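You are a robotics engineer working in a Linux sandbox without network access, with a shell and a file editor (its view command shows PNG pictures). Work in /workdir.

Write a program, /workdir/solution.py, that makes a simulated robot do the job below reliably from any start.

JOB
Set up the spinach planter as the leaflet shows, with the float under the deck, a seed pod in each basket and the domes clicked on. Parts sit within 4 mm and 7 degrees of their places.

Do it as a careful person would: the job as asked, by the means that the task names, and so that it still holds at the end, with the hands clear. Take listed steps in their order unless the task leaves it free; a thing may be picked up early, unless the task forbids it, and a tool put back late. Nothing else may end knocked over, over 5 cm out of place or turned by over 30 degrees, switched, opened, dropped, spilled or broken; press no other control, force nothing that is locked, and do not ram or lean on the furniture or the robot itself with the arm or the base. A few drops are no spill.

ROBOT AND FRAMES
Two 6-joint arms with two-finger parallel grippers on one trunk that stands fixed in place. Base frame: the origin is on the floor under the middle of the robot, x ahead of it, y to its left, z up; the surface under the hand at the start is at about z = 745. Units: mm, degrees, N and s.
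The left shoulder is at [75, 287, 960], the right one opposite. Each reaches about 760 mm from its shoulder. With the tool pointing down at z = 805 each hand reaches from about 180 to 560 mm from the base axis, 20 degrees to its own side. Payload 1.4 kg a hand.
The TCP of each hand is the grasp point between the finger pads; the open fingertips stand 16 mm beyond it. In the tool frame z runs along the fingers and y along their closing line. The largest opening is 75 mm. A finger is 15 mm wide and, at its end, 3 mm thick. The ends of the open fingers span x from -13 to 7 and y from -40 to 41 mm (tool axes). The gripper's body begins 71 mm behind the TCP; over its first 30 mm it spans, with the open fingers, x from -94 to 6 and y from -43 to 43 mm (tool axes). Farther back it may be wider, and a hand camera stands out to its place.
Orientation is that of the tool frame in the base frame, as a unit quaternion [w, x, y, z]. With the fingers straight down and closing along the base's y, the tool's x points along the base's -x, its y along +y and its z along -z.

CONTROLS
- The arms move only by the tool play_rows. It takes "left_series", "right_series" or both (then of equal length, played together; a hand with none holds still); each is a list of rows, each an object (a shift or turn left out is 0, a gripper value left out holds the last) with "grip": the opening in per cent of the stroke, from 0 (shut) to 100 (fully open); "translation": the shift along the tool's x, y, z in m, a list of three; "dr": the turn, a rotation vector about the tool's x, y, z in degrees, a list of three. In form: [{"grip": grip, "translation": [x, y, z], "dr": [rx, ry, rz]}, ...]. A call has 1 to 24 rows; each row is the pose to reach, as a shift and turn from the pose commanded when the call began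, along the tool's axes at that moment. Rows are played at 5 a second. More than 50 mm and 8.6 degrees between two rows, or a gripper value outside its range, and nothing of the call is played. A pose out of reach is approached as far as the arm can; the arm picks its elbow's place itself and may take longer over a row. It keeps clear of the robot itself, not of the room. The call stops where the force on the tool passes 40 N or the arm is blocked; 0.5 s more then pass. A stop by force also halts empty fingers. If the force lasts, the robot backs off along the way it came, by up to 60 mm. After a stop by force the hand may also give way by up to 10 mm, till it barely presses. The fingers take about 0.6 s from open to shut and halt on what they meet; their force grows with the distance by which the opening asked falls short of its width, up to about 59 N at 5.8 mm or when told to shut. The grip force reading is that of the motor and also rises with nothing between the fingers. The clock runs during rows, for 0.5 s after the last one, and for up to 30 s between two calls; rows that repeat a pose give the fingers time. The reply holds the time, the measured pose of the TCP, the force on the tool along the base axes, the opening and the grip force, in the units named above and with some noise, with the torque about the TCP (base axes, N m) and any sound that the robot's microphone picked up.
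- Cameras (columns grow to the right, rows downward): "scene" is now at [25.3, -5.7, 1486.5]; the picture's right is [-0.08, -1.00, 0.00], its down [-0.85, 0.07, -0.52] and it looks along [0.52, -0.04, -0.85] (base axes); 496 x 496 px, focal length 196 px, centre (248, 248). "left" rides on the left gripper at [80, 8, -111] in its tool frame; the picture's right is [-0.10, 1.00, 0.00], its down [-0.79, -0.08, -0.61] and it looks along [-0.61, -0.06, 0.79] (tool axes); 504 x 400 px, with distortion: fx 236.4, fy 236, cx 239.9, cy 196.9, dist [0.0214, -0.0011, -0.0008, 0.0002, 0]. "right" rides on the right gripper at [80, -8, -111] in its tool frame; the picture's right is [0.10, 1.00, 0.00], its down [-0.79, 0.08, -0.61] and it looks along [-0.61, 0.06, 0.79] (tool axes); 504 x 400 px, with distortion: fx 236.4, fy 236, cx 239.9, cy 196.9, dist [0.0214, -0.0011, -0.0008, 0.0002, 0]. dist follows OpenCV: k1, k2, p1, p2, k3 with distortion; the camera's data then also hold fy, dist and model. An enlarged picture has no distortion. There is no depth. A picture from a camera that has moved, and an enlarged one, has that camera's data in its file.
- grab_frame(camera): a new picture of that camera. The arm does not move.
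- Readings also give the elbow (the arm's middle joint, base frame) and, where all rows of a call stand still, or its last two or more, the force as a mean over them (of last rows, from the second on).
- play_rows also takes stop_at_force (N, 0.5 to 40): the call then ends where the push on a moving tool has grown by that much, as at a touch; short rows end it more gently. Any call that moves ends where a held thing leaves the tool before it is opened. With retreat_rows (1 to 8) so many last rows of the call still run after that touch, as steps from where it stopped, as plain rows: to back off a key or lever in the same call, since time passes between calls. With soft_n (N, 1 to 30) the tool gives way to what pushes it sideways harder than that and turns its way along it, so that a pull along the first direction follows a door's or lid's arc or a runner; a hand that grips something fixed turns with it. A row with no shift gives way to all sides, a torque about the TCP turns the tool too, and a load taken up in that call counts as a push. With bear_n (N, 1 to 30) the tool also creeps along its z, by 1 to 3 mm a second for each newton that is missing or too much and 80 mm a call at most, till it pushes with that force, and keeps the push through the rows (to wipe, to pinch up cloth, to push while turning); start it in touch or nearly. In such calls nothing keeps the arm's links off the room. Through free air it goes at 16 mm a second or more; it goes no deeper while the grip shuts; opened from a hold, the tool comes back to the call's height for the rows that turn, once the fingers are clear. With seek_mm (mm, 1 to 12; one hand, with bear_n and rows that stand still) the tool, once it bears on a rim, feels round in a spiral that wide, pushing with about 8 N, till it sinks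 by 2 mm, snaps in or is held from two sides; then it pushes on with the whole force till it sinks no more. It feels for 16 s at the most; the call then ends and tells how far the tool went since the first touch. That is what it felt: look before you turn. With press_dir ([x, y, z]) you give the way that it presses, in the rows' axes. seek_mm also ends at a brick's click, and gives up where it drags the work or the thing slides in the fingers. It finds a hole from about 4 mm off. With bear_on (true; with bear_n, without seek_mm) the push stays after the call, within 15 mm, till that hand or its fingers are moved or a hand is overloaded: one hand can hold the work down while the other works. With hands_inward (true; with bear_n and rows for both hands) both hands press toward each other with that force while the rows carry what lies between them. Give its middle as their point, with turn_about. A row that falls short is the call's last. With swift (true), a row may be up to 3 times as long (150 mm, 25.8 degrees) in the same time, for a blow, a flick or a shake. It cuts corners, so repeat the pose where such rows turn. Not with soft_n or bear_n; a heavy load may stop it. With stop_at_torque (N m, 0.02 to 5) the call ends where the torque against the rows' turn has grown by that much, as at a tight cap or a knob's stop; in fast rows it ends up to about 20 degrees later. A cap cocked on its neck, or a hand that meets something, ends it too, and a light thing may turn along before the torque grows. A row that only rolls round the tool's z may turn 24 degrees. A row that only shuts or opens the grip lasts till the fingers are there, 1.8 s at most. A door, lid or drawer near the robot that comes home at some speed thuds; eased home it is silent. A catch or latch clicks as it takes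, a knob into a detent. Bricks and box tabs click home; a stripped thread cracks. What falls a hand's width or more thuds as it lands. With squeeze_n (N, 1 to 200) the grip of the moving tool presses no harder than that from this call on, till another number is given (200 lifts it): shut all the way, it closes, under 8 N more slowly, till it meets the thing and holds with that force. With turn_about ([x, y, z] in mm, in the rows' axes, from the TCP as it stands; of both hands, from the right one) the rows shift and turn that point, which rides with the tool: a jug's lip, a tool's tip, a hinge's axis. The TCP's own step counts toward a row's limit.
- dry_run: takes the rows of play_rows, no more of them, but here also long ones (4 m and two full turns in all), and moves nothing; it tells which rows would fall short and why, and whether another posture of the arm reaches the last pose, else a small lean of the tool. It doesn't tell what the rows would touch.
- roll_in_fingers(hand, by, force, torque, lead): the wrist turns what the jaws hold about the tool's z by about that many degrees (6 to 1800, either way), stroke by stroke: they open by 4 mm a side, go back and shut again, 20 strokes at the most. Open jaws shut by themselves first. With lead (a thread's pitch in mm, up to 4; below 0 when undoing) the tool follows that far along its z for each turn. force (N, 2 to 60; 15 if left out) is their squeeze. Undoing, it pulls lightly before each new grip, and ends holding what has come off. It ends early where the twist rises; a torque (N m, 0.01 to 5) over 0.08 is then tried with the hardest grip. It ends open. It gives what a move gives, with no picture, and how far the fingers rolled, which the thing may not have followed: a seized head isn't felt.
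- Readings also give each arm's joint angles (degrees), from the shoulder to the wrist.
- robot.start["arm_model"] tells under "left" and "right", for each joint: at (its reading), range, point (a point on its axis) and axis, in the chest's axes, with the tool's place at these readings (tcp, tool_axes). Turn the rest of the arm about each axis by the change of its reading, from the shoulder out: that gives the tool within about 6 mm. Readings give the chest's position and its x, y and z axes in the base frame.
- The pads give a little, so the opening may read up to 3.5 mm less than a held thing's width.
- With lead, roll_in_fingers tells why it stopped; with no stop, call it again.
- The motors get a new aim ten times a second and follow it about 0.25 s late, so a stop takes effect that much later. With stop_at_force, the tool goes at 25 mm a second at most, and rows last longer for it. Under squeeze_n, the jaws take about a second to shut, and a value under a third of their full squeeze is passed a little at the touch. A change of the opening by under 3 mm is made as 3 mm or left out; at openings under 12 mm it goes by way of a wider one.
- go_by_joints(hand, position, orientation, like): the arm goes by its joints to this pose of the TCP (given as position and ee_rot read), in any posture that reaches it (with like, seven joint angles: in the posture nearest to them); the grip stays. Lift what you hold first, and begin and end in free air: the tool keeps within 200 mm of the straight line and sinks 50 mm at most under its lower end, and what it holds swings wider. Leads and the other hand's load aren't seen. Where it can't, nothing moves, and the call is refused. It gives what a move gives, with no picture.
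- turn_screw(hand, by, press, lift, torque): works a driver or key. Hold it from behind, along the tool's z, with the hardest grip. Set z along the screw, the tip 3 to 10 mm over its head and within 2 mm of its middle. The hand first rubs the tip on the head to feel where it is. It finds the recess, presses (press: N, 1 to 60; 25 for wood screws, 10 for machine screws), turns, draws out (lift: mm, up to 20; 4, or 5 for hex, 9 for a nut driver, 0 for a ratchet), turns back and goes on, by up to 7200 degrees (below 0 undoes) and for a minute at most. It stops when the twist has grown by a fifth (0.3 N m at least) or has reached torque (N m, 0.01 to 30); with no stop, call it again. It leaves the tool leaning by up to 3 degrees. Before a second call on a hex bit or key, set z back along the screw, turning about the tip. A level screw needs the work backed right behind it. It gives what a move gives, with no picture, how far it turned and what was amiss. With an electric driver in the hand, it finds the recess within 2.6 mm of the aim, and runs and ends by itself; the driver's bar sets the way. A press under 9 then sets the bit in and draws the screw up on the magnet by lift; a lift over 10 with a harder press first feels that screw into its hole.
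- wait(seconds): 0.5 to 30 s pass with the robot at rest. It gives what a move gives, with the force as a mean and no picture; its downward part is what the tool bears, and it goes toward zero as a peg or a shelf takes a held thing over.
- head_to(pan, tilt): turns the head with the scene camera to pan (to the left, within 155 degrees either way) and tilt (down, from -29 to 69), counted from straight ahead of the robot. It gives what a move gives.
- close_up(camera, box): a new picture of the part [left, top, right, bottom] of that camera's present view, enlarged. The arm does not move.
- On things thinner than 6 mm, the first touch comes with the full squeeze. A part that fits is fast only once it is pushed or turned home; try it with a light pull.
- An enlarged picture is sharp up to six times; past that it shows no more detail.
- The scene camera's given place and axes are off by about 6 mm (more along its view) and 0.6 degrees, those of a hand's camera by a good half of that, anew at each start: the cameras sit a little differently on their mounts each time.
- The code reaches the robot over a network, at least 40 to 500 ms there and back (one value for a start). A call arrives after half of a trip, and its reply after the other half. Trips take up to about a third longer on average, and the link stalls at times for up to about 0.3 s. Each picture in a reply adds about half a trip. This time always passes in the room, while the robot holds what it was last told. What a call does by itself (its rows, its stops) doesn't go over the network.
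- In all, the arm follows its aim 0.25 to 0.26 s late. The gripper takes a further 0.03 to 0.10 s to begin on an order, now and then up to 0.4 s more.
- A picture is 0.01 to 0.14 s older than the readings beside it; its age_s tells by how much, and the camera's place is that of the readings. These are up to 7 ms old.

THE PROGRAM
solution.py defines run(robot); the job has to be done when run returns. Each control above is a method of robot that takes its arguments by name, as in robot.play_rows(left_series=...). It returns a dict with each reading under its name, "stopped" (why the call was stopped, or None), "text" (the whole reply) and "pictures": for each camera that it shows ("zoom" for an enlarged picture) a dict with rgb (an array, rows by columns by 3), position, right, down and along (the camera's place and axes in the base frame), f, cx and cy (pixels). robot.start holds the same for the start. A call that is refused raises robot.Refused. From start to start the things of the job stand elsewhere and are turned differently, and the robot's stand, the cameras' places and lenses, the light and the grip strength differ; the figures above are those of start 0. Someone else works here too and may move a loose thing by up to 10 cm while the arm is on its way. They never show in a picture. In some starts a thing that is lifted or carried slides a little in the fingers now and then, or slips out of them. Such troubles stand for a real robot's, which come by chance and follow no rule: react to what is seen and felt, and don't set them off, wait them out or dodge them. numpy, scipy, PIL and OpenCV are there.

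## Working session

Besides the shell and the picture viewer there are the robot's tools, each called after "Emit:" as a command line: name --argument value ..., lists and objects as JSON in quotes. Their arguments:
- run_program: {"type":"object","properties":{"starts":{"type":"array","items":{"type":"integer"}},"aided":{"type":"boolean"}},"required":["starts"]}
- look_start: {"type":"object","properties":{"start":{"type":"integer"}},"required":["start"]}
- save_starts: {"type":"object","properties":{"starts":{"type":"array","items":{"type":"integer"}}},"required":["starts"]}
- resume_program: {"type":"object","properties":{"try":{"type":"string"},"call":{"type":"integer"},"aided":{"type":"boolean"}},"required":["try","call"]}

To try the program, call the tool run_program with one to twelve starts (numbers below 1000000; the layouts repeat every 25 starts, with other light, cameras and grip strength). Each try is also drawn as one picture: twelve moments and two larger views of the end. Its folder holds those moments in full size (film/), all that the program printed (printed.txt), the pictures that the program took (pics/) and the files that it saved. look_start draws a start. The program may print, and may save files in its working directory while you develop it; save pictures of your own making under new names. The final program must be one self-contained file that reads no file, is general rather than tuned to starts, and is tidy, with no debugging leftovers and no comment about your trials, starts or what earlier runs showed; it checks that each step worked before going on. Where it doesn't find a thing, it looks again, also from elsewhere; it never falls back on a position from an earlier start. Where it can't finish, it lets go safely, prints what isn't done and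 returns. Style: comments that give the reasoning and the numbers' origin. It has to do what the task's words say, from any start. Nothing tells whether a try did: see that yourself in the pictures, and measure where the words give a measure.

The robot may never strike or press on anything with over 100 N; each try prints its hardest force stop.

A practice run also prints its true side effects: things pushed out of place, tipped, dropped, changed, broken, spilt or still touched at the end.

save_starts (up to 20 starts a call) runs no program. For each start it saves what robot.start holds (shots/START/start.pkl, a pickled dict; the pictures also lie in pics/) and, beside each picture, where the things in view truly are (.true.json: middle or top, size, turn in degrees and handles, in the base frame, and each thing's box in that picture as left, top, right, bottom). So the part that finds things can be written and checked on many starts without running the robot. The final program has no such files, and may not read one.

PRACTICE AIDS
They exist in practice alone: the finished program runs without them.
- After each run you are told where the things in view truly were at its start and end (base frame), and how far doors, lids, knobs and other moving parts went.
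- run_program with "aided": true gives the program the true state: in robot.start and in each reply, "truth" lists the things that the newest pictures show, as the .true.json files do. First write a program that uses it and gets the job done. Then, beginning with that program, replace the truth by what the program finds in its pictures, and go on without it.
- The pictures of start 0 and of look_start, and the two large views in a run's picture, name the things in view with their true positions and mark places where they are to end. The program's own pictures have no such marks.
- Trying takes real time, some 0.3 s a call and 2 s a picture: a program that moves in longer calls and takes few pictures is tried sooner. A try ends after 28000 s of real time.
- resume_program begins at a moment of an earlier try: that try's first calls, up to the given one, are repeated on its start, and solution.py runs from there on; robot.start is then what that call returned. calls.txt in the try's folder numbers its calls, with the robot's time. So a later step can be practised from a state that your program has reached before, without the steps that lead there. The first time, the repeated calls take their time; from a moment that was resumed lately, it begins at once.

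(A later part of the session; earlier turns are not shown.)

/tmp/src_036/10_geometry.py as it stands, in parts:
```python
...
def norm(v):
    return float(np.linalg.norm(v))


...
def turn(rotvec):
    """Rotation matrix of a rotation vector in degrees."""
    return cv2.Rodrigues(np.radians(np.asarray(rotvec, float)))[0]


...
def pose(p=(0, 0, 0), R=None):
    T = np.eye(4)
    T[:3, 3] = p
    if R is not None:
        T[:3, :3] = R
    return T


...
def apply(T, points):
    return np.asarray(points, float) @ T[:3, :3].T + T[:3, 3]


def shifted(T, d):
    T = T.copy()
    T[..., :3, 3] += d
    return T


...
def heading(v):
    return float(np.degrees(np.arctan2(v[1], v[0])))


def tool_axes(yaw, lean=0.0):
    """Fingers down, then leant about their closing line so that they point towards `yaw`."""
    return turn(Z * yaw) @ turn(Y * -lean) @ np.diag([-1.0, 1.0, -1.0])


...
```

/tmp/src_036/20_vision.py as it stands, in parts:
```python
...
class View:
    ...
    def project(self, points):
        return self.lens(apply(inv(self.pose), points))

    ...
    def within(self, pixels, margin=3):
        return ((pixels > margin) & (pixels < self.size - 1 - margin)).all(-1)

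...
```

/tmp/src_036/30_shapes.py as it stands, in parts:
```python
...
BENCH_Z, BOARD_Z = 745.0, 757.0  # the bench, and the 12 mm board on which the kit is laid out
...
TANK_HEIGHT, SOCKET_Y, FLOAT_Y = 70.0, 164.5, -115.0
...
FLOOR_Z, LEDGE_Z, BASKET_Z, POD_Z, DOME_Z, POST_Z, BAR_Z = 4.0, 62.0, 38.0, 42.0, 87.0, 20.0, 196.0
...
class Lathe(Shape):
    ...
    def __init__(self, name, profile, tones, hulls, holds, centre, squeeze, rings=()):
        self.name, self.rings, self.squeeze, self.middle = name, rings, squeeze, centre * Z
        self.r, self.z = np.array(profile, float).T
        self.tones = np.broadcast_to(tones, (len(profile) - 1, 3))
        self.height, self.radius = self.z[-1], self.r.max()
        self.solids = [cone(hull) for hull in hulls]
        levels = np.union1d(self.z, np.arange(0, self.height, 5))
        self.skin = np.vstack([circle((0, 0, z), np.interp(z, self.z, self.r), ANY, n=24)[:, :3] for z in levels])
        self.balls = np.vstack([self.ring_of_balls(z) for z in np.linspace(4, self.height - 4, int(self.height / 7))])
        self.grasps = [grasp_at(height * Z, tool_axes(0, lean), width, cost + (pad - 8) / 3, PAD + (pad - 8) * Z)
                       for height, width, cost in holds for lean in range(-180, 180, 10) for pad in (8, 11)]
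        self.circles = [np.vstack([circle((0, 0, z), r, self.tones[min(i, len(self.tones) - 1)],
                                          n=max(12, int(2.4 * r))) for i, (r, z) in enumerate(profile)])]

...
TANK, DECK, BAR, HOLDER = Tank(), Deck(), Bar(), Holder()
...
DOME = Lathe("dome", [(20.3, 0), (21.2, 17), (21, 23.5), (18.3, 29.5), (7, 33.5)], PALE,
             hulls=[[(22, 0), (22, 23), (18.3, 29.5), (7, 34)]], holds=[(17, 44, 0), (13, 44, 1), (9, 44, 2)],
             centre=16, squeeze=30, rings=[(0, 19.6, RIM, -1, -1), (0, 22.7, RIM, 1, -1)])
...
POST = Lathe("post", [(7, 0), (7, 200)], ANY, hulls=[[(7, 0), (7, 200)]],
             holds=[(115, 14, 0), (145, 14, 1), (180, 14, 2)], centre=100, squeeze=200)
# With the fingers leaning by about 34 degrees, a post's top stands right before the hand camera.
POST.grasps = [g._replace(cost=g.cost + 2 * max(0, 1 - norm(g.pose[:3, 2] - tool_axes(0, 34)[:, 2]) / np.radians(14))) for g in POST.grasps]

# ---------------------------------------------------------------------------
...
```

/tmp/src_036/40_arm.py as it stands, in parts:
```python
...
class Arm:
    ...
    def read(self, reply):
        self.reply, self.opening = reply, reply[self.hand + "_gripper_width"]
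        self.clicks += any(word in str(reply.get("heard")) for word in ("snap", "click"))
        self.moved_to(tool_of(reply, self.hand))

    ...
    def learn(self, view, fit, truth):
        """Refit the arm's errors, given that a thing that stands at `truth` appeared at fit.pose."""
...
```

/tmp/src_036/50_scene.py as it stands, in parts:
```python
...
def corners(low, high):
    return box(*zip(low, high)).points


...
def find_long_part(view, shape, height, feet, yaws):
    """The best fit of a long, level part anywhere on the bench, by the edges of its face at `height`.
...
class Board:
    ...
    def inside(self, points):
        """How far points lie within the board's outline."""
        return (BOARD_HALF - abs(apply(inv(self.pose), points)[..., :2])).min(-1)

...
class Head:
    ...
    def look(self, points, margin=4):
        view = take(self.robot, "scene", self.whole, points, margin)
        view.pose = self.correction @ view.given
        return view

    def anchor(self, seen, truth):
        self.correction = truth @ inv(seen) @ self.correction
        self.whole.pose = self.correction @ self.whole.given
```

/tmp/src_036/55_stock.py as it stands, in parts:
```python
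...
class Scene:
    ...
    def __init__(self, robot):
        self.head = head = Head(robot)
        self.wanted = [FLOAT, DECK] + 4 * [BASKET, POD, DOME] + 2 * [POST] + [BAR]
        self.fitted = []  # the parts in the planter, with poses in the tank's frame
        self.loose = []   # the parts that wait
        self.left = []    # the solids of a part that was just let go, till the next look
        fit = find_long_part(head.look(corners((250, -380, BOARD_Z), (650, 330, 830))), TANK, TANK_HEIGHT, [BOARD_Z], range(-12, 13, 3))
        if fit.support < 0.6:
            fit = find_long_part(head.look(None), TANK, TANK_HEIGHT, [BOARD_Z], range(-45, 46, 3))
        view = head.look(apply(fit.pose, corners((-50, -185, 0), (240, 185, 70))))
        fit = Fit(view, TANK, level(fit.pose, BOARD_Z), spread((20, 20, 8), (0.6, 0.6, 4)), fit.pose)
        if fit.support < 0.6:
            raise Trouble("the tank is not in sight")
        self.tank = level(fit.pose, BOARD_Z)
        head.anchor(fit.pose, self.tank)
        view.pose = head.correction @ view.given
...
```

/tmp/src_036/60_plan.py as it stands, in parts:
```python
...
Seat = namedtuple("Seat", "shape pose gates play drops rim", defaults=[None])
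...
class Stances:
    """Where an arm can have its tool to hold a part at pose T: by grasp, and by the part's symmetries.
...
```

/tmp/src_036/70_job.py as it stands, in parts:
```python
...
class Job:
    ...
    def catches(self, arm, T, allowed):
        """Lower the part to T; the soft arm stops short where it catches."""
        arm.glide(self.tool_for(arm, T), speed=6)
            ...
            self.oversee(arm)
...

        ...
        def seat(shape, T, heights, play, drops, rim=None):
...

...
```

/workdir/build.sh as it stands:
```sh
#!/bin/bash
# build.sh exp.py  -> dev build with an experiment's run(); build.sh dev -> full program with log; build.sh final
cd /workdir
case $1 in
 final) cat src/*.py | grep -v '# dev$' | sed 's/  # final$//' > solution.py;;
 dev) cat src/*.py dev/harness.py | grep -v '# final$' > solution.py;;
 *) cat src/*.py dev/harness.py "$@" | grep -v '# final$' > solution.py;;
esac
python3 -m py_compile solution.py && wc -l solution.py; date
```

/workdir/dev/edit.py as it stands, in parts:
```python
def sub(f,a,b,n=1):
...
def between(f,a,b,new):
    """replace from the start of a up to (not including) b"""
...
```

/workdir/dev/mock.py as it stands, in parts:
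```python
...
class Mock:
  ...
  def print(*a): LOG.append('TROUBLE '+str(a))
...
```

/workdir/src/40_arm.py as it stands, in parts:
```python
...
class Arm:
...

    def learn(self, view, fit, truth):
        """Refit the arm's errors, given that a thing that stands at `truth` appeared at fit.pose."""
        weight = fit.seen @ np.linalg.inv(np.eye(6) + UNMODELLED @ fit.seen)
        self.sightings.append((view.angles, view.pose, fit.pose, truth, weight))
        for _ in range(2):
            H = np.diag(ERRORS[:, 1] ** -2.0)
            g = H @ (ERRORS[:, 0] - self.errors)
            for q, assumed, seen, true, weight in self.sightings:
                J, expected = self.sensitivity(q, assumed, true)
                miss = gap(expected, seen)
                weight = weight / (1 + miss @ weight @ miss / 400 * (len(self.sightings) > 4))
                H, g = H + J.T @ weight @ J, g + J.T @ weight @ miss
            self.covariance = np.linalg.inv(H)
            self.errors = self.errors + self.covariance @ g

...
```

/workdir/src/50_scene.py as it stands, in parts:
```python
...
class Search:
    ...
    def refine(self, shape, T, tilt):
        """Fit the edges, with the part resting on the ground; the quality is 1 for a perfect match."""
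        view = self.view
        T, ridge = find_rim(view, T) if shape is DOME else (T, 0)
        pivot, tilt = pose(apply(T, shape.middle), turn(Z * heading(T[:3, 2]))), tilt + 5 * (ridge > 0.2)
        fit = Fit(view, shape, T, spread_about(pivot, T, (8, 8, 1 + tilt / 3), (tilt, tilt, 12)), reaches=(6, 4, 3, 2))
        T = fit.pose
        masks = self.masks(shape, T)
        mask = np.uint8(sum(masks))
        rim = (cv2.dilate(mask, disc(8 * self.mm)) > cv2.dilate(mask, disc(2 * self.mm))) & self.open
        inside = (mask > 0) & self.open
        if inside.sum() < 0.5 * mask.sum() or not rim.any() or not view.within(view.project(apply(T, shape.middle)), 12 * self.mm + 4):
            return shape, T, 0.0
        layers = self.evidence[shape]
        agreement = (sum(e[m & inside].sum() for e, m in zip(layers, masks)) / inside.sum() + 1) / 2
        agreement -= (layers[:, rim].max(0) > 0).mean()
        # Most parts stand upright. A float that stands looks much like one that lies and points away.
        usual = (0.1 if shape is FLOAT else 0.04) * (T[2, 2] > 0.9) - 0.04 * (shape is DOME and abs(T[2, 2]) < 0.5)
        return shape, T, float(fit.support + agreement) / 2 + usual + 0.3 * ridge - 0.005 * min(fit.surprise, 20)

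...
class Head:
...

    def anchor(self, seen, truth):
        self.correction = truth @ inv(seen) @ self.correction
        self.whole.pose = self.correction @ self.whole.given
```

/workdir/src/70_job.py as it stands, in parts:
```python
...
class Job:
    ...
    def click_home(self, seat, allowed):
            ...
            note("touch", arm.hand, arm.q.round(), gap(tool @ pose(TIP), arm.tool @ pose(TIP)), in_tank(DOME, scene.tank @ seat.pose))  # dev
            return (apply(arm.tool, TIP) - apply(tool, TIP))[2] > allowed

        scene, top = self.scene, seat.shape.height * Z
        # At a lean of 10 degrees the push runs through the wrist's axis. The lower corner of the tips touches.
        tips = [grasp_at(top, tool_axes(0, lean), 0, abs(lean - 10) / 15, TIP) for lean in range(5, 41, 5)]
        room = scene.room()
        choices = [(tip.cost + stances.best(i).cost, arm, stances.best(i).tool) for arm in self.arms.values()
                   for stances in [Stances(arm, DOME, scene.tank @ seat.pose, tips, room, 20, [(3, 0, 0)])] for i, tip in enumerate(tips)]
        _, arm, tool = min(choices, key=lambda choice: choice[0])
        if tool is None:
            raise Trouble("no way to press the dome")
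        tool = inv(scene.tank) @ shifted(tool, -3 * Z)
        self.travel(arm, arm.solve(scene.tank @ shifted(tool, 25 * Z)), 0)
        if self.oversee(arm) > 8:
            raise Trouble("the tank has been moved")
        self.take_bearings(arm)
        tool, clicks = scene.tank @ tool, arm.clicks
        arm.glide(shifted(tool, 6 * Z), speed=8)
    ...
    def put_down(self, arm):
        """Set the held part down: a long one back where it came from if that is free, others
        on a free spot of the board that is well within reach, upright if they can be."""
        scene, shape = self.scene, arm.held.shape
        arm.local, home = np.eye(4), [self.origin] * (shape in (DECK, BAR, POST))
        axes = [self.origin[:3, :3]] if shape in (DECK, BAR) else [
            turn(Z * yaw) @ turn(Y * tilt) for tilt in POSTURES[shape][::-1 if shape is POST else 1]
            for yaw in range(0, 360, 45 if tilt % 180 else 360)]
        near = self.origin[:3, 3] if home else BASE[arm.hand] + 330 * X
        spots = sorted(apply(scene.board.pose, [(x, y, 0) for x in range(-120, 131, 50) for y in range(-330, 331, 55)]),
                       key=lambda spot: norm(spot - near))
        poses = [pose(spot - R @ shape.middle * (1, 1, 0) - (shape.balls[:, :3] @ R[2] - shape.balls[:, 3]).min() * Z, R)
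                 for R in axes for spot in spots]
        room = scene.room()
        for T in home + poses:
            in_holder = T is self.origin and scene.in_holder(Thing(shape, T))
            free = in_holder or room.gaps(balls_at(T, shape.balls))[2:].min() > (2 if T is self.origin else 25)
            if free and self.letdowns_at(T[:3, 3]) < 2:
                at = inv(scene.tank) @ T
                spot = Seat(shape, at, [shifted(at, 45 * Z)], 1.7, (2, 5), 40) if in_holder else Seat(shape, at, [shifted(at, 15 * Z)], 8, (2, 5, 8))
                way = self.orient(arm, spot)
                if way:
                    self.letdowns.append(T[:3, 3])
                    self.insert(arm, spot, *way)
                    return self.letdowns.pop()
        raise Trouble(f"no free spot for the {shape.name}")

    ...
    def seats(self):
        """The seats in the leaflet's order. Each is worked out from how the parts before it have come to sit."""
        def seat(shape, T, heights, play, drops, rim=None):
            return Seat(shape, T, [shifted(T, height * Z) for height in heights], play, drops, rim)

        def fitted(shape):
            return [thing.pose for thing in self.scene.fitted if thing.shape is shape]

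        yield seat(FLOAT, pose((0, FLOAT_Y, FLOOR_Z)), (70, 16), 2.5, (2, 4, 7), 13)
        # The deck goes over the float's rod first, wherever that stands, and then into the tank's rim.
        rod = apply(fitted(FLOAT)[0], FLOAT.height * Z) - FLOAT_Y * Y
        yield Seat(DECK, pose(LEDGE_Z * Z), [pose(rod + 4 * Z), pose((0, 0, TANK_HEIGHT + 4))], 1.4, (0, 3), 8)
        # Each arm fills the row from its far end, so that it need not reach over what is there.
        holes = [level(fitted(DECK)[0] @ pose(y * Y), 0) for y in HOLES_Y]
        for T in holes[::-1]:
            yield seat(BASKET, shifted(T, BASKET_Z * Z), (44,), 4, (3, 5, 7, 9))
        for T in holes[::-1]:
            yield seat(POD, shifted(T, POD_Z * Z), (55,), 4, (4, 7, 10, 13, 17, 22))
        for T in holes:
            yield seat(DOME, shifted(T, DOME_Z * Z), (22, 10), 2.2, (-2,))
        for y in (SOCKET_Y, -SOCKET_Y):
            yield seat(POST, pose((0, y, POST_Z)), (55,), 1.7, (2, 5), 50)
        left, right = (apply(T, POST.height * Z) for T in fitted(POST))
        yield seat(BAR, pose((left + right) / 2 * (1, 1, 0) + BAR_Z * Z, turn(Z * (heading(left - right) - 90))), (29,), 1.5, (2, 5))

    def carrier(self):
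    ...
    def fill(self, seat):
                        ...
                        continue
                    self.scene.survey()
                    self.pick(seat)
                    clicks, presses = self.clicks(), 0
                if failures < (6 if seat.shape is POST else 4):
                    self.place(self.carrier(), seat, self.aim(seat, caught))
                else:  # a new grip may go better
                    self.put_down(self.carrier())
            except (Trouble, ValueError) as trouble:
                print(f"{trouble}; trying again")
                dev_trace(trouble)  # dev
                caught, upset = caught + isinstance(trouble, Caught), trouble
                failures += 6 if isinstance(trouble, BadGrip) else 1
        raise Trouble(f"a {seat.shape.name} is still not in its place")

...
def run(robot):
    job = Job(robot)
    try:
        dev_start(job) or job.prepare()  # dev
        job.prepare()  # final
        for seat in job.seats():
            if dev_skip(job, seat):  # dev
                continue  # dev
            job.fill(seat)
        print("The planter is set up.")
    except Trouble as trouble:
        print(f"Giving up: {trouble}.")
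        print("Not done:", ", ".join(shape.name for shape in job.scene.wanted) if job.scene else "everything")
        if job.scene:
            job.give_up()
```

```bash
cd /workdir && grep -n "\.radius" src/*.py dev/*.py | head; python3 - <<'E'
exec(open('/workdir/dev/edit.py').read())
s=open('/workdir/src/10_geometry.py').read()
head='''"""Set up the spinach planter in the leaflet's order: float, deck, baskets, pods, domes, posts, light bar.

The arms are soft, and their readings are millimetres and degrees off, while the fits leave 1 to 4 mm.
So everything is measured against the tank, by fitting known shapes to the edges in pictures:

1. The scene camera finds the tank and the parts, and each arm calibrates itself by looking at the tank.
2. For each seat a part, an arm and a grasp are chosen that suit both ends. A part that lies the wrong
   way up for either hand is passed from one to the other.
3. The hand camera finds the part again before it is gripped, and once more in the fingers.
4. The part is lined up above its seat and lowered; the soft arm stops short if it catches.
5. With the arms out of sight, the scene camera checks that it sits there. A dome must also have clicked.

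Whatever goes wrong on the way raises Trouble: the hands draw back, and the step begins again with a new look.
"""
'''
open('/workdir/src/10_geometry.py','w').write(head+s)
sub('4','def learn(self, view, fit, truth):','def learn(self, view, fit, actual):')
sub('4','stands at `truth` appeared','stands at `actual` appeared')
sub('4','fit.pose, truth, weight))','fit.pose, actual, weight))')
sub('5','def anchor(self, seen, truth):\n        self.correction = truth @','def anchor(self, seen, actual):\n        self.correction = actual @')
sub('3','self.height, self.radius = self.z[-1], self.r.max()','self.height = self.z[-1]')
sub('3','POST.grasps = [g._replace(cost=g.cost + 2 * max(0, 1 - norm(g.pose[:3, 2] - tool_axes(0, 34)[:, 2]) / np.radians(14))) for g in POST.grasps]',
 'POST.grasps = [g._replace(cost=g.cost + 2 * max(0, 1 - norm(g.pose[:3, 2] - tool_axes(0, 34)[:, 2]) / np.radians(14)))\n               for g in POST.grasps]')
sub('5','''        if inside.sum() < 0.5 * mask.sum() or not rim.any() or not view.within(view.project(apply(T, shape.middle)), 12 * self.mm + 4):
''','''        framed = view.within(view.project(apply(T, shape.middle)), 12 * self.mm + 4)
        if inside.sum() < 0.5 * mask.sum() or not rim.any() or not framed:
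''')
sub('s','''        fit = find_long_part(head.look(corners((250, -380, BOARD_Z), (650, 330, 830))), TANK, TANK_HEIGHT, [BOARD_Z], range(-12, 13, 3))
''','''        view = head.look(corners((250, -380, BOARD_Z), (650, 330, 830)))
        fit = find_long_part(view, TANK, TANK_HEIGHT, [BOARD_Z], range(-12, 13, 3))
''')
sub('7','''                spot = Seat(shape, at, [shifted(at, 45 * Z)], 1.7, (2, 5), 40) if in_holder else Seat(shape, at, [shifted(at, 15 * Z)], 8, (2, 5, 8))
''','''                spot = (Seat(shape, at, [shifted(at, 45 * Z)], 1.7, (2, 5), 40) if in_holder else
                        Seat(shape, at, [shifted(at, 15 * Z)], 8, (2, 5, 8)))
''')
sub('7','''                   for stances in [Stances(arm, DOME, scene.tank @ seat.pose, tips, room, 20, [(3, 0, 0)])] for i, tip in enumerate(tips)]
''','''                   for stances in [Stances(arm, DOME, scene.tank @ seat.pose, tips, room, 20, [(3, 0, 0)])]
                   for i, tip in enumerate(tips)]
''')
sub('7','''        yield seat(BAR, pose((left + right) / 2 * (1, 1, 0) + BAR_Z * Z, turn(Z * (heading(left - right) - 90))), (29,), 1.5, (2, 5))
''','''        T = pose((left + right) / 2 * (1, 1, 0) + BAR_Z * Z, turn(Z * (heading(left - right) - 90)))
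        yield seat(BAR, T, (29,), 1.5, (2, 5))
''')
sub('7','''    except Trouble as trouble:
        print(f"Giving up''','''    except (Trouble, ValueError) as trouble:
        print(f"Giving up''')
E
grep -n "fit = free if len(feet)" -A3 src/55_stock.py; grep -n "self.circles = " -B1 -A3 src/30_shapes.py; ./build.sh final; python3 /tmp/unused.py
```

```text
src/30_shapes.py:173:        self.height, self.radius = self.z[-1], self.r.max()
103:        fit = free if len(feet) > 1 and free.weakest > fit.weakest + 0.1 else fit
104-        keep("moved", view, TANK if isinstance(shape, Group) else shape, fit.pose)  # dev
105-        note("MOVED", height, [round(f.weakest, 2) for f in fits + [free]], round(fit.support, 2), fit.pose[:3, 3], rotvec(fit.pose), shape is BAR and off_truth(BAR, fit.pose))  # dev
106-        return fit
179-                       for height, width, cost in holds for lean in range(-180, 180, 10) for pad in (8, 11)]
180:        self.circles = [np.vstack([circle((0, 0, z), r, self.tones[min(i, len(self.tones) - 1)],
181-                                          n=max(12, int(2.4 * r))) for i, (r, z) in enumerate(profile)])]
182-
183-    def ring_of_balls(self, z):
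2521 solution.py
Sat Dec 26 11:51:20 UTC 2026
unused def run 2510
```

```bash
cd /workdir && python3 - <<'E'
exec(open('/workdir/dev/edit.py').read())
between('s','        fit = free if len(feet) > 1 and free.weakest','    def find_tank','''        return free if len(feet) > 1 and free.weakest > fit.weakest + 0.1 else fit

''')
E
./build.sh dev && timeout 500 python3 dev/mock.py 2 2>&1 | tail -8; ./build.sh final; python3 /tmp/unused.py; cp -r src /tmp/src_037; cp solution.py /tmp/final_037.py
```

```text
2677 solution.py
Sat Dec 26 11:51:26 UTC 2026
layout 2 [ 316. -130.  757.]
   | dome | meet [ 431.3 -116.8  940. ] [  3.1  14.  136.9 -35.3 -54.3  38.3] [ -31.    49.    83.4    1.6   62.  -108.1] hold [-0.  0. 17.] 40
263 1982 67
2520 solution.py
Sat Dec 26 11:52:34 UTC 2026
unused def run 2509
```

Emit:
run_program --starts '[19,20,21,22,23,24,111,112,113,114,115,116]' --aided false

```text
start 19: the program ran to its end; ended at 1114 s after 643 calls; force stops 0; side effects: none; picture: runs/037_start19/film.png
truly, at the start (base frame, mm): water float middle [472.0, -284.0, 804.0], turned 167.0 degrees; planter deck middle [466.0, 20.0, 775.0], turned -90.0 degrees; net basket middle [391.0, 357.0, 784.0], turned -7.0 degrees; net basket middle [274.0, 291.0, 772.0], turned 165.0 degrees; spinach seed pod middle [500.0, 438.0, 776.0], turned -88.0 degrees; net basket middle [348.0, 428.0, 772.0], turned -53.0 degrees; spinach seed pod middle [323.0, 362.0, 788.0], turned -56.0 degrees; spinach seed pod middle [626.0, 270.0, 776.0], turned -28.0 degrees; lamp post middle [566.0, -228.0, 857.0], turned -90.0 degrees; lamp post middle [566.0, -302.0, 857.0], turned -90.0 degrees; grow light bar middle [561.0, 20.0, 776.0], turned -90.0 degrees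; grow dome middle [334.0, -243.0, 774.0], turned 122.0 degrees; grow dome middle [491.0, -378.0, 769.0], turned -10.0 degrees; grow dome middle [421.0, -225.0, 774.0], turned -90.0 degrees; grow dome middle [367.0, -326.0, 774.0], turned -36.0 degrees; planter tank middle [366.0, 20.0, 792.0], turned -90.0 degrees
truly, at the end (base frame, mm): water float middle [365.0, -95.0, 808.0], turned -147.0 degrees; planter deck middle [366.0, 19.0, 827.0], turned -90.0 degrees; net basket middle [366.0, 15.0, 822.0], turned -36.0 degrees; spinach seed pod middle [366.0, 70.0, 830.0], turned 163.0 degrees; net basket middle [366.0, 69.0, 822.0], turned 151.0 degrees; spinach seed pod middle [366.0, 15.0, 830.0], turned -133.0 degrees; net basket middle [366.0, -42.0, 822.0], turned -69.0 degrees; spinach seed pod middle [365.0, -43.0, 830.0], turned -67.0 degrees; net basket middle [366.0, 126.0, 822.0], turned 91.0 degrees; spinach seed pod middle [366.0, 126.0, 830.0], turned -14.0 degrees; lamp post middle [366.0, -144.0, 877.0], turned -60.0 degrees; lamp post middle [366.0, 184.0, 877.0], turned -30.0 degrees; grow light bar middle [366.0, 20.0, 972.0], turned -90.0 degrees; grow dome middle [366.0, -42.0, 861.0], turned -93.0 degrees; grow dome middle [366.0, 69.0, 861.0], turned 152.0 degrees; grow dome middle [366.0, 15.0, 861.0], turned -77.0 degrees
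the dome sits askew in the fingers; trying again
The planter is set up.

start 20: the program ran to its end; ended at 1051 s after 632 calls; force stops 0; side effects: none; picture: runs/037_start20/film.png
truly, at the start (base frame, mm): water float middle [580.0, -350.0, 804.0], turned -88.0 degrees; planter deck middle [466.0, 20.0, 775.0], turned -90.0 degrees; net basket middle [310.0, 257.0, 784.0], turned 111.0 degrees; spinach seed pod middle [540.0, 360.0, 788.0], turned -5.0 degrees; net basket middle [505.0, 275.0, 784.0], turned 100.0 degrees; spinach seed pod middle [581.0, 420.0, 776.0], turned 86.0 degrees; net basket middle [378.0, 251.0, 784.0], turned 163.0 degrees; net basket middle [419.0, 416.0, 772.0], turned 32.0 degrees; spinach seed pod middle [482.0, 411.0, 776.0], turned 114.0 degrees; lamp post middle [566.0, -228.0, 857.0], turned -90.0 degrees; lamp post middle [566.0, -302.0, 857.0], turned -90.0 degrees; grow light bar middle [561.0, 20.0, 776.0], turned -90.0 degrees; grow dome middle [511.0, -350.0, 774.0], turned -127.0 degrees; grow dome middle [398.0, -302.0, 774.0], turned -100.0 degrees; grow dome middle [339.0, -379.0, 768.0], turned -17.0 degrees; grow dome middle [429.0, -223.0, 774.0], turned -95.0 degrees
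truly, at the end (base frame, mm): water float middle [366.0, -95.0, 808.0], turned -29.0 degrees; planter deck middle [366.0, 20.0, 827.0], turned -90.0 degrees; net basket middle [366.0, 127.0, 822.0], turned 96.0 degrees; spinach seed pod middle [365.0, 14.0, 830.0], turned -77.0 degrees; net basket middle [365.0, 14.0, 822.0], turned 74.0 degrees; spinach seed pod middle [365.0, 71.0, 830.0], turned 11.0 degrees; net basket middle [366.0, 70.0, 822.0], turned 149.0 degrees; spinach seed pod middle [365.0, 127.0, 830.0], turned -3.0 degrees; net basket middle [366.0, -42.0, 822.0], turned 1.0 degrees; spinach seed pod middle [365.0, -42.0, 830.0], turned 114.0 degrees; lamp post middle [366.0, -144.0, 877.0], turned -60.0 degrees; lamp post middle [366.0, 184.0, 877.0], turned -29.0 degrees; grow light bar middle [367.0, 20.0, 972.0], turned -90.0 degrees; grow dome middle [365.0, 14.0, 861.0], turned 34.0 degrees; grow dome middle [366.0, 70.0, 861.0], turned -26.0 degrees; grow dome middle [366.0, 127.0, 861.0], turned 119.0 degrees
The planter is set up.

start 21: the program ran to its end; ended at 1235 s after 720 calls; force stops 0; side effects: none; picture: runs/037_start21/film.png
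truly, at the start (base frame, mm): water float middle [630.0, -383.0, 792.0], turned 101.0 degrees; planter deck middle [516.0, 20.0, 775.0], turned -90.0 degrees; net basket middle [565.0, 427.0, 762.0], turned -139.0 degrees; spinach seed pod middle [489.0, 438.0, 776.0], turned -44.0 degrees; net basket middle [322.0, 279.0, 772.0], turned -4.0 degrees; spinach seed pod middle [547.0, 248.0, 788.0], turned 75.0 degrees; net basket middle [484.0, 250.0, 784.0], turned -73.0 degrees; spinach seed pod middle [660.0, 298.0, 788.0], turned 25.0 degrees; net basket middle [467.0, 341.0, 784.0], turned -39.0 degrees; spinach seed pod middle [558.0, 334.0, 788.0], turned -13.0 degrees; lamp post middle [616.0, -228.0, 857.0], turned -90.0 degrees; lamp post middle [616.0, -302.0, 857.0], turned -90.0 degrees; grow light bar middle [611.0, 20.0, 776.0], turned -90.0 degrees; grow dome middle [392.0, -238.0, 774.0], turned 92.0 degrees; grow dome middle [363.0, -334.0, 774.0], turned 76.0 degrees; grow dome middle [538.0, -329.0, 774.0], turned 74.0 degrees
truly, at the end (base frame, mm): water float middle [416.0, -95.0, 808.0], turned -153.0 degrees; planter deck middle [416.0, 21.0, 827.0], turned -90.0 degrees; net basket middle [417.0, 129.0, 822.0], turned 119.0 degrees; spinach seed pod middle [418.0, -40.0, 830.0], turned -74.0 degrees; net basket middle [417.0, 16.0, 822.0], turned -3.0 degrees; spinach seed pod middle [417.0, 72.0, 830.0], turned 45.0 degrees; net basket middle [417.0, 72.0, 822.0], turned -43.0 degrees; spinach seed pod middle [417.0, 129.0, 830.0], turned 40.0 degrees; net basket middle [417.0, -40.0, 822.0], turned -38.0 degrees; spinach seed pod middle [418.0, 16.0, 830.0], turned -58.0 degrees; lamp post middle [416.0, -144.0, 877.0], turned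 -60.0 degrees; lamp post middle [416.0, 184.0, 877.0], turned -45.0 degrees; grow light bar middle [416.0, 21.0, 972.0], turned -90.0 degrees; grow dome middle [417.0, -40.0, 861.0], turned 62.0 degrees; grow dome middle [417.0, 129.0, 861.0], turned 78.0 degrees; grow dome middle [417.0, 72.0, 861.0], turned 90.0 degrees
left arm: the part slipped out of the fingers; trying again
the pod is not where it was seen; trying again
the pod is not where it was seen; trying again
the pod is not where it was seen; trying again
the pod is not where it was seen; trying again
the pod is not where it was seen; trying again
the pod is not where it was seen; trying again
the pod is not where it was seen; trying again
the pod is not where it was seen; trying again
The planter is set up.

start 22: the program ran to its end; ended at 1148 s after 658 calls; force stops 0; side effects: none; picture: runs/037_start22/film.png
truly, at the start (base frame, mm): water float middle [552.0, -348.0, 804.0], turned -20.0 degrees; planter deck middle [516.0, -30.0, 775.0], turned -90.0 degrees; net basket middle [690.0, 324.0, 772.0], turned -88.0 degrees; spinach seed pod middle [409.0, 229.0, 788.0], turned -166.0 degrees; net basket middle [529.0, 386.0, 772.0], turned -40.0 degrees; spinach seed pod middle [612.0, 277.0, 788.0], turned 166.0 degrees; net basket middle [354.0, 216.0, 784.0], turned -99.0 degrees; spinach seed pod middle [538.0, 273.0, 788.0], turned 92.0 degrees; net basket middle [384.0, 306.0, 784.0], turned 34.0 degrees; spinach seed pod middle [499.0, 224.0, 788.0], turned -42.0 degrees; lamp post middle [616.0, -278.0, 857.0], turned -90.0 degrees; lamp post middle [616.0, -352.0, 857.0], turned -90.0 degrees; grow light bar middle [611.0, -30.0, 776.0], turned -90.0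 degrees; grow dome middle [463.0, -424.0, 769.0], turned -100.0 degrees; grow dome middle [372.0, -327.0, 774.0], turned 17.0 degrees; grow dome middle [451.0, -297.0, 774.0], turned -88.0 degrees
truly, at the end (base frame, mm): water float middle [415.0, -145.0, 808.0], turned 41.0 degrees; planter deck middle [417.0, -30.0, 827.0], turned -90.0 degrees; net basket middle [416.0, 21.0, 822.0], turned 165.0 degrees; spinach seed pod middle [416.0, -36.0, 830.0], turned -135.0 degrees; net basket middle [417.0, -92.0, 822.0], turned 49.0 degrees; spinach seed pod middle [417.0, 77.0, 830.0], turned 155.0 degrees; net basket middle [416.0, -36.0, 822.0], turned -175.0 degrees; spinach seed pod middle [416.0, -92.0, 830.0], turned 77.0 degrees; net basket middle [417.0, 76.0, 822.0], turned -13.0 degrees; spinach seed pod middle [416.0, 21.0, 830.0], turned 17.0 degrees; lamp post middle [416.0, -194.0, 877.0], turned -90.0 degrees; lamp post middle [416.0, 134.0, 877.0], turned -44.0 degrees; grow light bar middle [416.0, -30.0, 972.0], turned -90.0 degrees; grow dome middle [417.0, 76.0, 861.0], turned 13.0 degrees; grow dome middle [416.0, -36.0, 861.0], turned 74.0 degrees; grow dome middle [416.0, 21.0, 861.0], turned -87.0 degrees
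the basket is no longer under the hand; trying again
The planter is set up.

start 23: the program ran to its end; ended at 973 s after 659 calls; force stops 0; side effects: none; picture: runs/037_start23/film.png
truly, at the start (base frame, mm): water float middle [430.0, -275.0, 804.0], turned -133.0 degrees; planter deck middle [416.0, -30.0, 775.0], turned -90.0 degrees; net basket middle [308.0, 364.0, 772.0], turned -122.0 degrees; spinach seed pod middle [364.0, 289.0, 788.0], turned 152.0 degrees; net basket middle [391.0, 365.0, 772.0], turned -94.0 degrees; spinach seed pod middle [589.0, 239.0, 776.0], turned 91.0 degrees; net basket middle [287.0, 289.0, 784.0], turned 8.0 degrees; spinach seed pod middle [427.0, 204.0, 788.0], turned -124.0 degrees; net basket middle [560.0, 333.0, 784.0], turned 12.0 degrees; spinach seed pod middle [474.0, 387.0, 757.0], turned 176.0 degrees; lamp post middle [516.0, -278.0, 857.0], turned -90.0 degrees; lamp post middle [516.0, -352.0, 857.0], turned -90.0 degrees; grow light bar middle [511.0, -30.0, 776.0], turned -90.0 degrees; grow dome middle [385.0, -439.0, 762.0], turned -83.0 degrees; grow dome middle [264.0, -430.0, 768.0], turned -33.0 degrees; grow dome middle [479.0, -431.0, 768.0], turned -116.0 degrees
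truly, at the end (base frame, mm): water float middle [316.0, -146.0, 808.0], turned -88.0 degrees; planter deck middle [316.0, -29.0, 827.0], turned -90.0 degrees; net basket middle [315.0, -90.0, 822.0], turned -144.0 degrees; spinach seed pod middle [315.0, -89.0, 830.0], turned 139.0 degrees; net basket middle [315.0, -35.0, 822.0], turned -115.0 degrees; spinach seed pod middle [316.0, 21.0, 830.0], turned 30.0 degrees; net basket middle [316.0, 21.0, 822.0], turned -16.0 degrees; spinach seed pod middle [315.0, -36.0, 830.0], turned -109.0 degrees; net basket middle [316.0, 78.0, 822.0], turned -3.0 degrees; spinach seed pod middle [316.0, 77.0, 830.0], turned -19.0 degrees; lamp post middle [316.0, -194.0, 877.0], turned -48.0 degrees; lamp post middle [316.0, 134.0, 877.0], turned -30.0 degrees; grow light bar middle [316.0, -30.0, 972.0], turned -90.0 degrees; grow dome middle [316.0, 21.0, 861.0], turned 69.0 degrees; grow dome middle [316.0, 78.0, 861.0], turned 159.0 degrees; grow dome middle [315.0, -90.0, 861.0], turned 32.0 degrees
the basket is no longer under the hand; trying again
The planter is set up.

start 24: the program ran to its end; ended at 998 s after 677 calls; force stops 0; side effects: none; picture: runs/037_start24/film.png
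truly, at the start (base frame, mm): water float middle [531.0, -495.0, 792.0], turned 168.0 degrees; planter deck middle [516.0, -80.0, 775.0], turned -90.0 degrees; net basket middle [359.0, 148.0, 784.0], turned -173.0 degrees; spinach seed pod middle [571.0, 168.0, 788.0], turned 50.0 degrees; net basket middle [364.0, 251.0, 784.0], turned 126.0 degrees; spinach seed pod middle [577.0, 243.0, 788.0], turned -163.0 degrees; net basket middle [467.0, 165.0, 784.0], turned -56.0 degrees; spinach seed pod middle [640.0, 185.0, 788.0], turned 50.0 degrees; net basket middle [640.0, 257.0, 784.0], turned -121.0 degrees; spinach seed pod middle [492.0, 327.0, 776.0], turned 34.0 degrees; lamp post middle [616.0, -328.0, 857.0], turned -90.0 degrees; lamp post middle [616.0, -402.0, 857.0], turned -90.0 degrees; grow light bar middle [619.0, -118.0, 776.0], turned -98.0 degrees; grow dome middle [447.0, -348.0, 774.0], turned 72.0 degrees; grow dome middle [394.0, -482.0, 768.0], turned 51.0 degrees; grow dome middle [581.0, -532.0, 762.0], turned 90.0 degrees
truly, at the end (base frame, mm): water float middle [416.0, -194.0, 808.0], turned 153.0 degrees; planter deck middle [417.0, -80.0, 827.0], turned -90.0 degrees; net basket middle [418.0, -141.0, 822.0], turned 169.0 degrees; spinach seed pod middle [417.0, -28.0, 830.0], turned 22.0 degrees; net basket middle [416.0, -85.0, 822.0], turned 133.0 degrees; spinach seed pod middle [416.0, -86.0, 830.0], turned 110.0 degrees; net basket middle [416.0, -28.0, 822.0], turned -69.0 degrees; spinach seed pod middle [417.0, 28.0, 830.0], turned -37.0 degrees; net basket middle [417.0, 27.0, 822.0], turned 133.0 degrees; spinach seed pod middle [419.0, -141.0, 830.0], turned 17.0 degrees; lamp post middle [416.0, -244.0, 877.0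], turned -60.0 degrees; lamp post middle [416.0, 84.0, 877.0], turned -15.0 degrees; grow light bar middle [415.0, -81.0, 972.0], turned -90.0 degrees; grow dome middle [416.0, -85.0, 861.0], turned 72.0 degrees; grow dome middle [417.0, 27.0, 861.0], turned -167.0 degrees; grow dome middle [418.0, -141.0, 861.0], turned 59.0 degrees
The planter is set up.

start 111: the program ran to its end; ended at 1232 s after 659 calls; force stops 0; side effects: none; picture: runs/037_start111/film.png
truly, at the start (base frame, mm): water float middle [280.0, -606.0, 756.0], turned 174.0 degrees; planter deck middle [416.0, -130.0, 775.0], turned -90.0 degrees; net basket middle [329.0, 181.0, 784.0], turned -47.0 degrees; spinach seed pod middle [409.0, 261.0, 776.0], turned 34.0 degrees; net basket middle [543.0, 280.0, 772.0], turned 50.0 degrees; spinach seed pod middle [223.0, 142.0, 776.0], turned 53.0 degrees; net basket middle [406.0, 187.0, 784.0], turned -163.0 degrees; spinach seed pod middle [340.0, 270.0, 776.0], turned -116.0 degrees; net basket middle [284.0, 285.0, 763.0], turned 6.0 degrees; spinach seed pod middle [396.0, 92.0, 788.0], turned 20.0 degrees; lamp post middle [516.0, -378.0, 857.0], turned -90.0 degrees; lamp post middle [516.0, -452.0, 857.0], turned -90.0 degrees; grow light bar middle [511.0, -130.0, 776.0], turned -90.0 degrees; grow dome middle [453.0, -411.0, 774.0], turned 2.0 degrees; grow dome middle [301.0, -401.0, 774.0], turned -7.0 degrees; grow dome middle [362.0, -487.0, 774.0], turned 110.0 degrees
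truly, at the end (base frame, mm): water float middle [317.0, -245.0, 808.0], turned -79.0 degrees; planter deck middle [316.0, -130.0, 827.0], turned -90.0 degrees; net basket middle [316.0, -191.0, 822.0], turned -31.0 degrees; spinach seed pod middle [316.0, -23.0, 830.0], turned 5.0 degrees; net basket middle [316.0, -80.0, 822.0], turned 3.0 degrees; spinach seed pod middle [318.0, -135.0, 830.0], turned 36.0 degrees; net basket middle [317.0, -134.0, 822.0], turned -174.0 degrees; spinach seed pod middle [316.0, -80.0, 830.0], turned -131.0 degrees; net basket middle [316.0, -22.0, 822.0], turned -116.0 degrees; spinach seed pod middle [315.0, -191.0, 830.0], turned 49.0 degrees; lamp post middle [316.0, 34.0, 877.0], turned 105.0 degrees; lamp post middle [316.0, -294.0, 877.0], turned -89.0 degrees; grow light bar middle [315.0, -130.0, 972.0], turned -90.0 degrees; grow dome middle [317.0, -134.0, 861.0], turned 46.0 degrees; grow dome middle [316.0, -80.0, 861.0], turned 146.0 degrees; grow dome middle [316.0, -22.0, 861.0], turned -132.0 degrees
The planter is set up.

start 112: the program ran to its end; ended at 1352 s after 682 calls; force stops 0; side effects: none; picture: runs/037_start112/film.png
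truly, at the start (base frame, mm): water float middle [335.0, -386.0, 804.0], turned 51.0 degrees; planter deck middle [416.0, -80.0, 775.0], turned -90.0 degrees; net basket middle [458.0, 326.0, 772.0], turned 113.0 degrees; spinach seed pod middle [361.0, 330.0, 776.0], turned 69.0 degrees; net basket middle [250.0, 276.0, 784.0], turned 120.0 degrees; spinach seed pod middle [457.0, 178.0, 788.0], turned -98.0 degrees; net basket middle [280.0, 166.0, 784.0], turned 78.0 degrees; spinach seed pod middle [599.0, 167.0, 757.0], turned 93.0 degrees; net basket middle [361.0, 216.0, 784.0], turned -164.0 degrees; spinach seed pod middle [604.0, 318.0, 757.0], turned 87.0 degrees; lamp post middle [516.0, -402.0, 857.0], turned -90.0 degrees; grow light bar middle [511.0, -80.0, 776.0], turned -90.0 degrees; grow dome middle [299.0, -478.0, 769.0], turned 61.0 degrees; grow dome middle [400.0, -440.0, 774.0], turned -117.0 degrees; grow dome middle [262.0, -392.0, 774.0], turned -123.0 degrees; grow dome middle [498.0, -504.0, 762.0], turned -166.0 degrees
truly, at the end (base frame, mm): water float middle [315.0, -194.0, 808.0], turned 94.0 degrees; planter deck middle [315.0, -79.0, 827.0], turned -90.0 degrees; net basket middle [316.0, -139.0, 822.0], turned 81.0 degrees; spinach seed pod middle [314.0, 29.0, 830.0], turned 68.0 degrees; net basket middle [316.0, -84.0, 822.0], turned 88.0 degrees; spinach seed pod middle [316.0, -138.0, 830.0], turned -82.0 degrees; net basket middle [314.0, 29.0, 822.0], turned 47.0 degrees; spinach seed pod middle [315.0, -27.0, 830.0], turned 81.0 degrees; net basket middle [315.0, -27.0, 822.0], turned 163.0 degrees; spinach seed pod middle [315.0, -84.0, 830.0], turned -34.0 degrees; lamp post middle [316.0, 84.0, 877.0],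 turned 105.0 degrees; lamp post middle [316.0, -244.0, 877.0], turned -58.0 degrees; grow light bar middle [315.0, -80.0, 972.0], turned -90.0 degrees; grow dome middle [314.0, 29.0, 861.0], turned -62.0 degrees; grow dome middle [315.0, -27.0, 861.0], turned -69.0 degrees; grow dome middle [316.0, -84.0, 861.0], turned -107.0 degrees
the dome is not where it was seen; trying again
The planter is set up.

start 113: the program ran to its end; ended at 1036 s after 645 calls; force stops 0; side effects: none; picture: runs/037_start113/film.png
truly, at the start (base frame, mm): water float middle [526.0, -292.0, 804.0], turned -179.0 degrees; planter deck middle [466.0, 20.0, 775.0], turned -90.0 degrees; net basket middle [329.0, 435.0, 772.0], turned 32.0 degrees; spinach seed pod middle [516.0, 423.0, 776.0], turned 7.0 degrees; net basket middle [301.0, 363.0, 784.0], turned 72.0 degrees; spinach seed pod middle [654.0, 346.0, 757.0], turned -91.0 degrees; net basket middle [437.0, 280.0, 784.0], turned -127.0 degrees; spinach seed pod middle [578.0, 434.0, 776.0], turned -149.0 degrees; net basket middle [440.0, 377.0, 784.0], turned -111.0 degrees; spinach seed pod middle [542.0, 359.0, 788.0], turned -6.0 degrees; lamp post middle [566.0, -228.0, 857.0], turned -90.0 degrees; lamp post middle [566.0, -302.0, 857.0], turned -90.0 degrees; grow light bar middle [561.0, 20.0, 776.0], turned -90.0 degrees; grow dome middle [384.0, -231.0, 774.0], turned 3.0 degrees; grow dome middle [526.0, -403.0, 762.0], turned -170.0 degrees; grow dome middle [310.0, -389.0, 762.0], turned -100.0 degrees
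truly, at the end (base frame, mm): water float middle [366.0, -95.0, 808.0], turned -120.0 degrees; planter deck middle [366.0, 20.0, 827.0], turned -90.0 degrees; net basket middle [366.0, -41.0, 822.0], turned 3.0 degrees; spinach seed pod middle [367.0, -41.0, 830.0], turned -36.0 degrees; net basket middle [366.0, 15.0, 822.0], turned 42.0 degrees; spinach seed pod middle [367.0, 128.0, 830.0], turned 109.0 degrees; net basket middle [366.0, 127.0, 822.0], turned -157.0 degrees; spinach seed pod middle [365.0, 70.0, 830.0], turned 137.0 degrees; net basket middle [366.0, 70.0, 822.0], turned -141.0 degrees; spinach seed pod middle [366.0, 16.0, 830.0], turned -34.0 degrees; lamp post middle [366.0, -144.0, 877.0], turned -46.0 degrees; lamp post middle [366.0, 184.0, 877.0], turned -30.0 degrees; grow light bar middle [365.0, 20.0, 972.0], turned -90.0 degrees; grow dome middle [366.0, -41.0, 861.0], turned 36.0 degrees; grow dome middle [366.0, 15.0, 861.0], turned -154.0 degrees; grow dome middle [366.0, 70.0, 861.0], turned 35.0 degrees
The planter is set up.

start 114: the program ran to its end; ended at 1001 s after 637 calls; force stops 0; side effects: none; picture: runs/037_start114/film.png
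truly, at the start (base frame, mm): water float middle [362.0, -224.0, 804.0], turned 98.0 degrees; planter deck middle [516.0, 20.0, 775.0], turned -90.0 degrees; net basket middle [653.0, 420.0, 772.0], turned -160.0 degrees; spinach seed pod middle [380.0, 265.0, 788.0], turned 89.0 degrees; net basket middle [489.0, 343.0, 784.0], turned 93.0 degrees; spinach seed pod middle [570.0, 393.0, 788.0], turned 133.0 degrees; net basket middle [332.0, 400.0, 772.0], turned -123.0 degrees; spinach seed pod middle [523.0, 435.0, 776.0], turned 6.0 degrees; net basket middle [682.0, 281.0, 772.0], turned -57.0 degrees; spinach seed pod middle [536.0, 290.0, 788.0], turned -21.0 degrees; grow light bar middle [611.0, 20.0, 776.0], turned -90.0 degrees; grow dome middle [460.0, -351.0, 774.0], turned -161.0 degrees; grow dome middle [540.0, -302.0, 774.0], turned 52.0 degrees; grow dome middle [535.0, -393.0, 762.0], turned -160.0 degrees; planter tank middle [416.0, 20.0, 792.0], turned -90.0 degrees; oak board middle [506.0, 20.0, 771.0], turned -90.0 degrees
truly, at the end (base frame, mm): water float middle [416.0, -95.0, 808.0], turned 112.0 degrees; planter deck middle [416.0, 20.0, 827.0], turned -90.0 degrees; net basket middle [416.0, 72.0, 822.0], turned 96.0 degrees; spinach seed pod middle [416.0, -42.0, 830.0], turned 89.0 degrees; net basket middle [415.0, 14.0, 822.0], turned 77.0 degrees; spinach seed pod middle [417.0, 127.0, 830.0], turned 72.0 degrees; net basket middle [416.0, -41.0, 822.0], turned -150.0 degrees; spinach seed pod middle [415.0, 15.0, 830.0], turned -24.0 degrees; net basket middle [416.0, 127.0, 822.0], turned -27.0 degrees; spinach seed pod middle [416.0, 72.0, 830.0], turned -66.0 degrees; lamp post middle [416.0, -144.0, 877.0], turned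 -59.0 degrees; lamp post middle [416.0, 184.0, 877.0], turned -44.0 degrees; grow light bar middle [416.0, 20.0, 972.0], turned -90.0 degrees; grow dome middle [416.0, 127.0, 861.0], turned -135.0 degrees; grow dome middle [416.0, -41.0, 861.0], turned 71.0 degrees; grow dome middle [415.0, 14.0, 861.0], turned -60.0 degrees
no place for the hands to pass the basket; trying again
The planter is set up.

start 115: the program ran to its end; ended at 992 s after 630 calls; force stops 0; side effects: none; picture: runs/037_start115/film.png
truly, at the start (base frame, mm): water float middle [470.0, -383.0, 804.0], turned 106.0 degrees; planter deck middle [516.0, -130.0, 775.0], turned -90.0 degrees; net basket middle [358.0, 111.0, 784.0], turned 9.0 degrees; spinach seed pod middle [448.0, 101.0, 788.0], turned -13.0 degrees; net basket middle [364.0, 278.0, 762.0], turned -178.0 degrees; spinach seed pod middle [416.0, 185.0, 788.0], turned -63.0 degrees; net basket middle [540.0, 291.0, 772.0], turned -99.0 degrees; spinach seed pod middle [548.0, 236.0, 788.0], turned -2.0 degrees; net basket middle [684.0, 216.0, 772.0], turned 72.0 degrees; spinach seed pod middle [681.0, 139.0, 776.0], turned -112.0 degrees; lamp post middle [616.0, -378.0, 857.0], turned -90.0 degrees; lamp post middle [616.0, -452.0, 857.0], turned -90.0 degrees; grow light bar middle [611.0, -130.0, 776.0], turned -90.0 degrees; grow dome middle [371.0, -526.0, 769.0], turned 167.0 degrees; grow dome middle [563.0, -389.0, 774.0], turned -36.0 degrees; grow dome middle [535.0, -494.0, 774.0], turned -103.0 degrees
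truly, at the end (base frame, mm): water float middle [416.0, -246.0, 808.0], turned 120.0 degrees; planter deck middle [415.0, -129.0, 827.0], turned -90.0 degrees; net basket middle [416.0, -191.0, 822.0], turned -100.0 degrees; spinach seed pod middle [417.0, -192.0, 830.0], turned -74.0 degrees; net basket middle [416.0, -78.0, 822.0], turned 30.0 degrees; spinach seed pod middle [415.0, -78.0, 830.0], turned -33.0 degrees; net basket middle [415.0, -135.0, 822.0], turned -117.0 degrees; spinach seed pod middle [415.0, -135.0, 830.0], turned 18.0 degrees; net basket middle [415.0, -21.0, 822.0], turned 15.0 degrees; spinach seed pod middle [415.0, -20.0, 830.0], turned 155.0 degrees; lamp post middle [416.0, 34.0, 877.0], turned -31.0 degrees; lamp post middle [416.0, -294.0, 877.0], turned -60.0 degrees; grow light bar middle [416.0, -130.0, 972.0], turned -90.0 degrees; grow dome middle [415.0, -135.0, 861.0], turned -144.0 degrees; grow dome middle [416.0, -191.0, 861.0], turned 8.0 degrees; grow dome middle [416.0, -78.0, 861.0], turned -34.0 degrees
The planter is set up.

start 116: the program ran to its end; ended at 1035 s after 649 calls; force stops 0; side effects: none; picture: runs/037_start116/film.png
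truly, at the start (base frame, mm): water float middle [462.0, -288.0, 804.0], turned 110.0 degrees; planter deck middle [416.0, -30.0, 775.0], turned -90.0 degrees; net basket middle [309.0, 247.0, 784.0], turned 173.0 degrees; spinach seed pod middle [456.0, 342.0, 788.0], turned -28.0 degrees; net basket middle [338.0, 348.0, 784.0], turned 132.0 degrees; spinach seed pod middle [398.0, 226.0, 788.0], turned -97.0 degrees; net basket middle [225.0, 214.0, 772.0], turned 105.0 degrees; spinach seed pod middle [492.0, 248.0, 788.0], turned 165.0 degrees; net basket middle [593.0, 305.0, 763.0], turned -52.0 degrees; lamp post middle [516.0, -278.0, 857.0], turned -90.0 degrees; lamp post middle [516.0, -352.0, 857.0], turned -90.0 degrees; grow light bar middle [511.0, -30.0, 776.0], turned -90.0 degrees; grow dome middle [495.0, -433.0, 762.0], turned -3.0 degrees; grow dome middle [294.0, -318.0, 774.0], turned -70.0 degrees; grow dome middle [377.0, -367.0, 774.0], turned -139.0 degrees; grow dome middle [319.0, -446.0, 762.0], turned 16.0 degrees
truly, at the end (base frame, mm): water float middle [316.0, -146.0, 808.0], turned 171.0 degrees; planter deck middle [316.0, -30.0, 827.0], turned -90.0 degrees; net basket middle [316.0, -35.0, 822.0], turned 142.0 degrees; spinach seed pod middle [314.0, -91.0, 830.0], turned -42.0 degrees; net basket middle [315.0, -91.0, 822.0], turned 104.0 degrees; spinach seed pod middle [316.0, 78.0, 830.0], turned -172.0 degrees; net basket middle [317.0, 21.0, 822.0], turned 89.0 degrees; spinach seed pod middle [317.0, 20.0, 830.0], turned 120.0 degrees; net basket middle [316.0, 78.0, 822.0], turned -32.0 degrees; spinach seed pod middle [316.0, -34.0, 830.0], turned 12.0 degrees; lamp post middle [316.0, -194.0, 877.0], turned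 -60.0 degrees; lamp post middle [316.0, 134.0, 877.0], turned -30.0 degrees; grow light bar middle [316.0, -30.0, 972.0], turned -90.0 degrees; grow dome middle [315.0, -91.0, 861.0], turned 72.0 degrees; grow dome middle [316.0, -35.0, 861.0], turned 95.0 degrees; grow dome middle [317.0, 21.0, 861.0], turned 16.0 degrees
The planter is set up.
```

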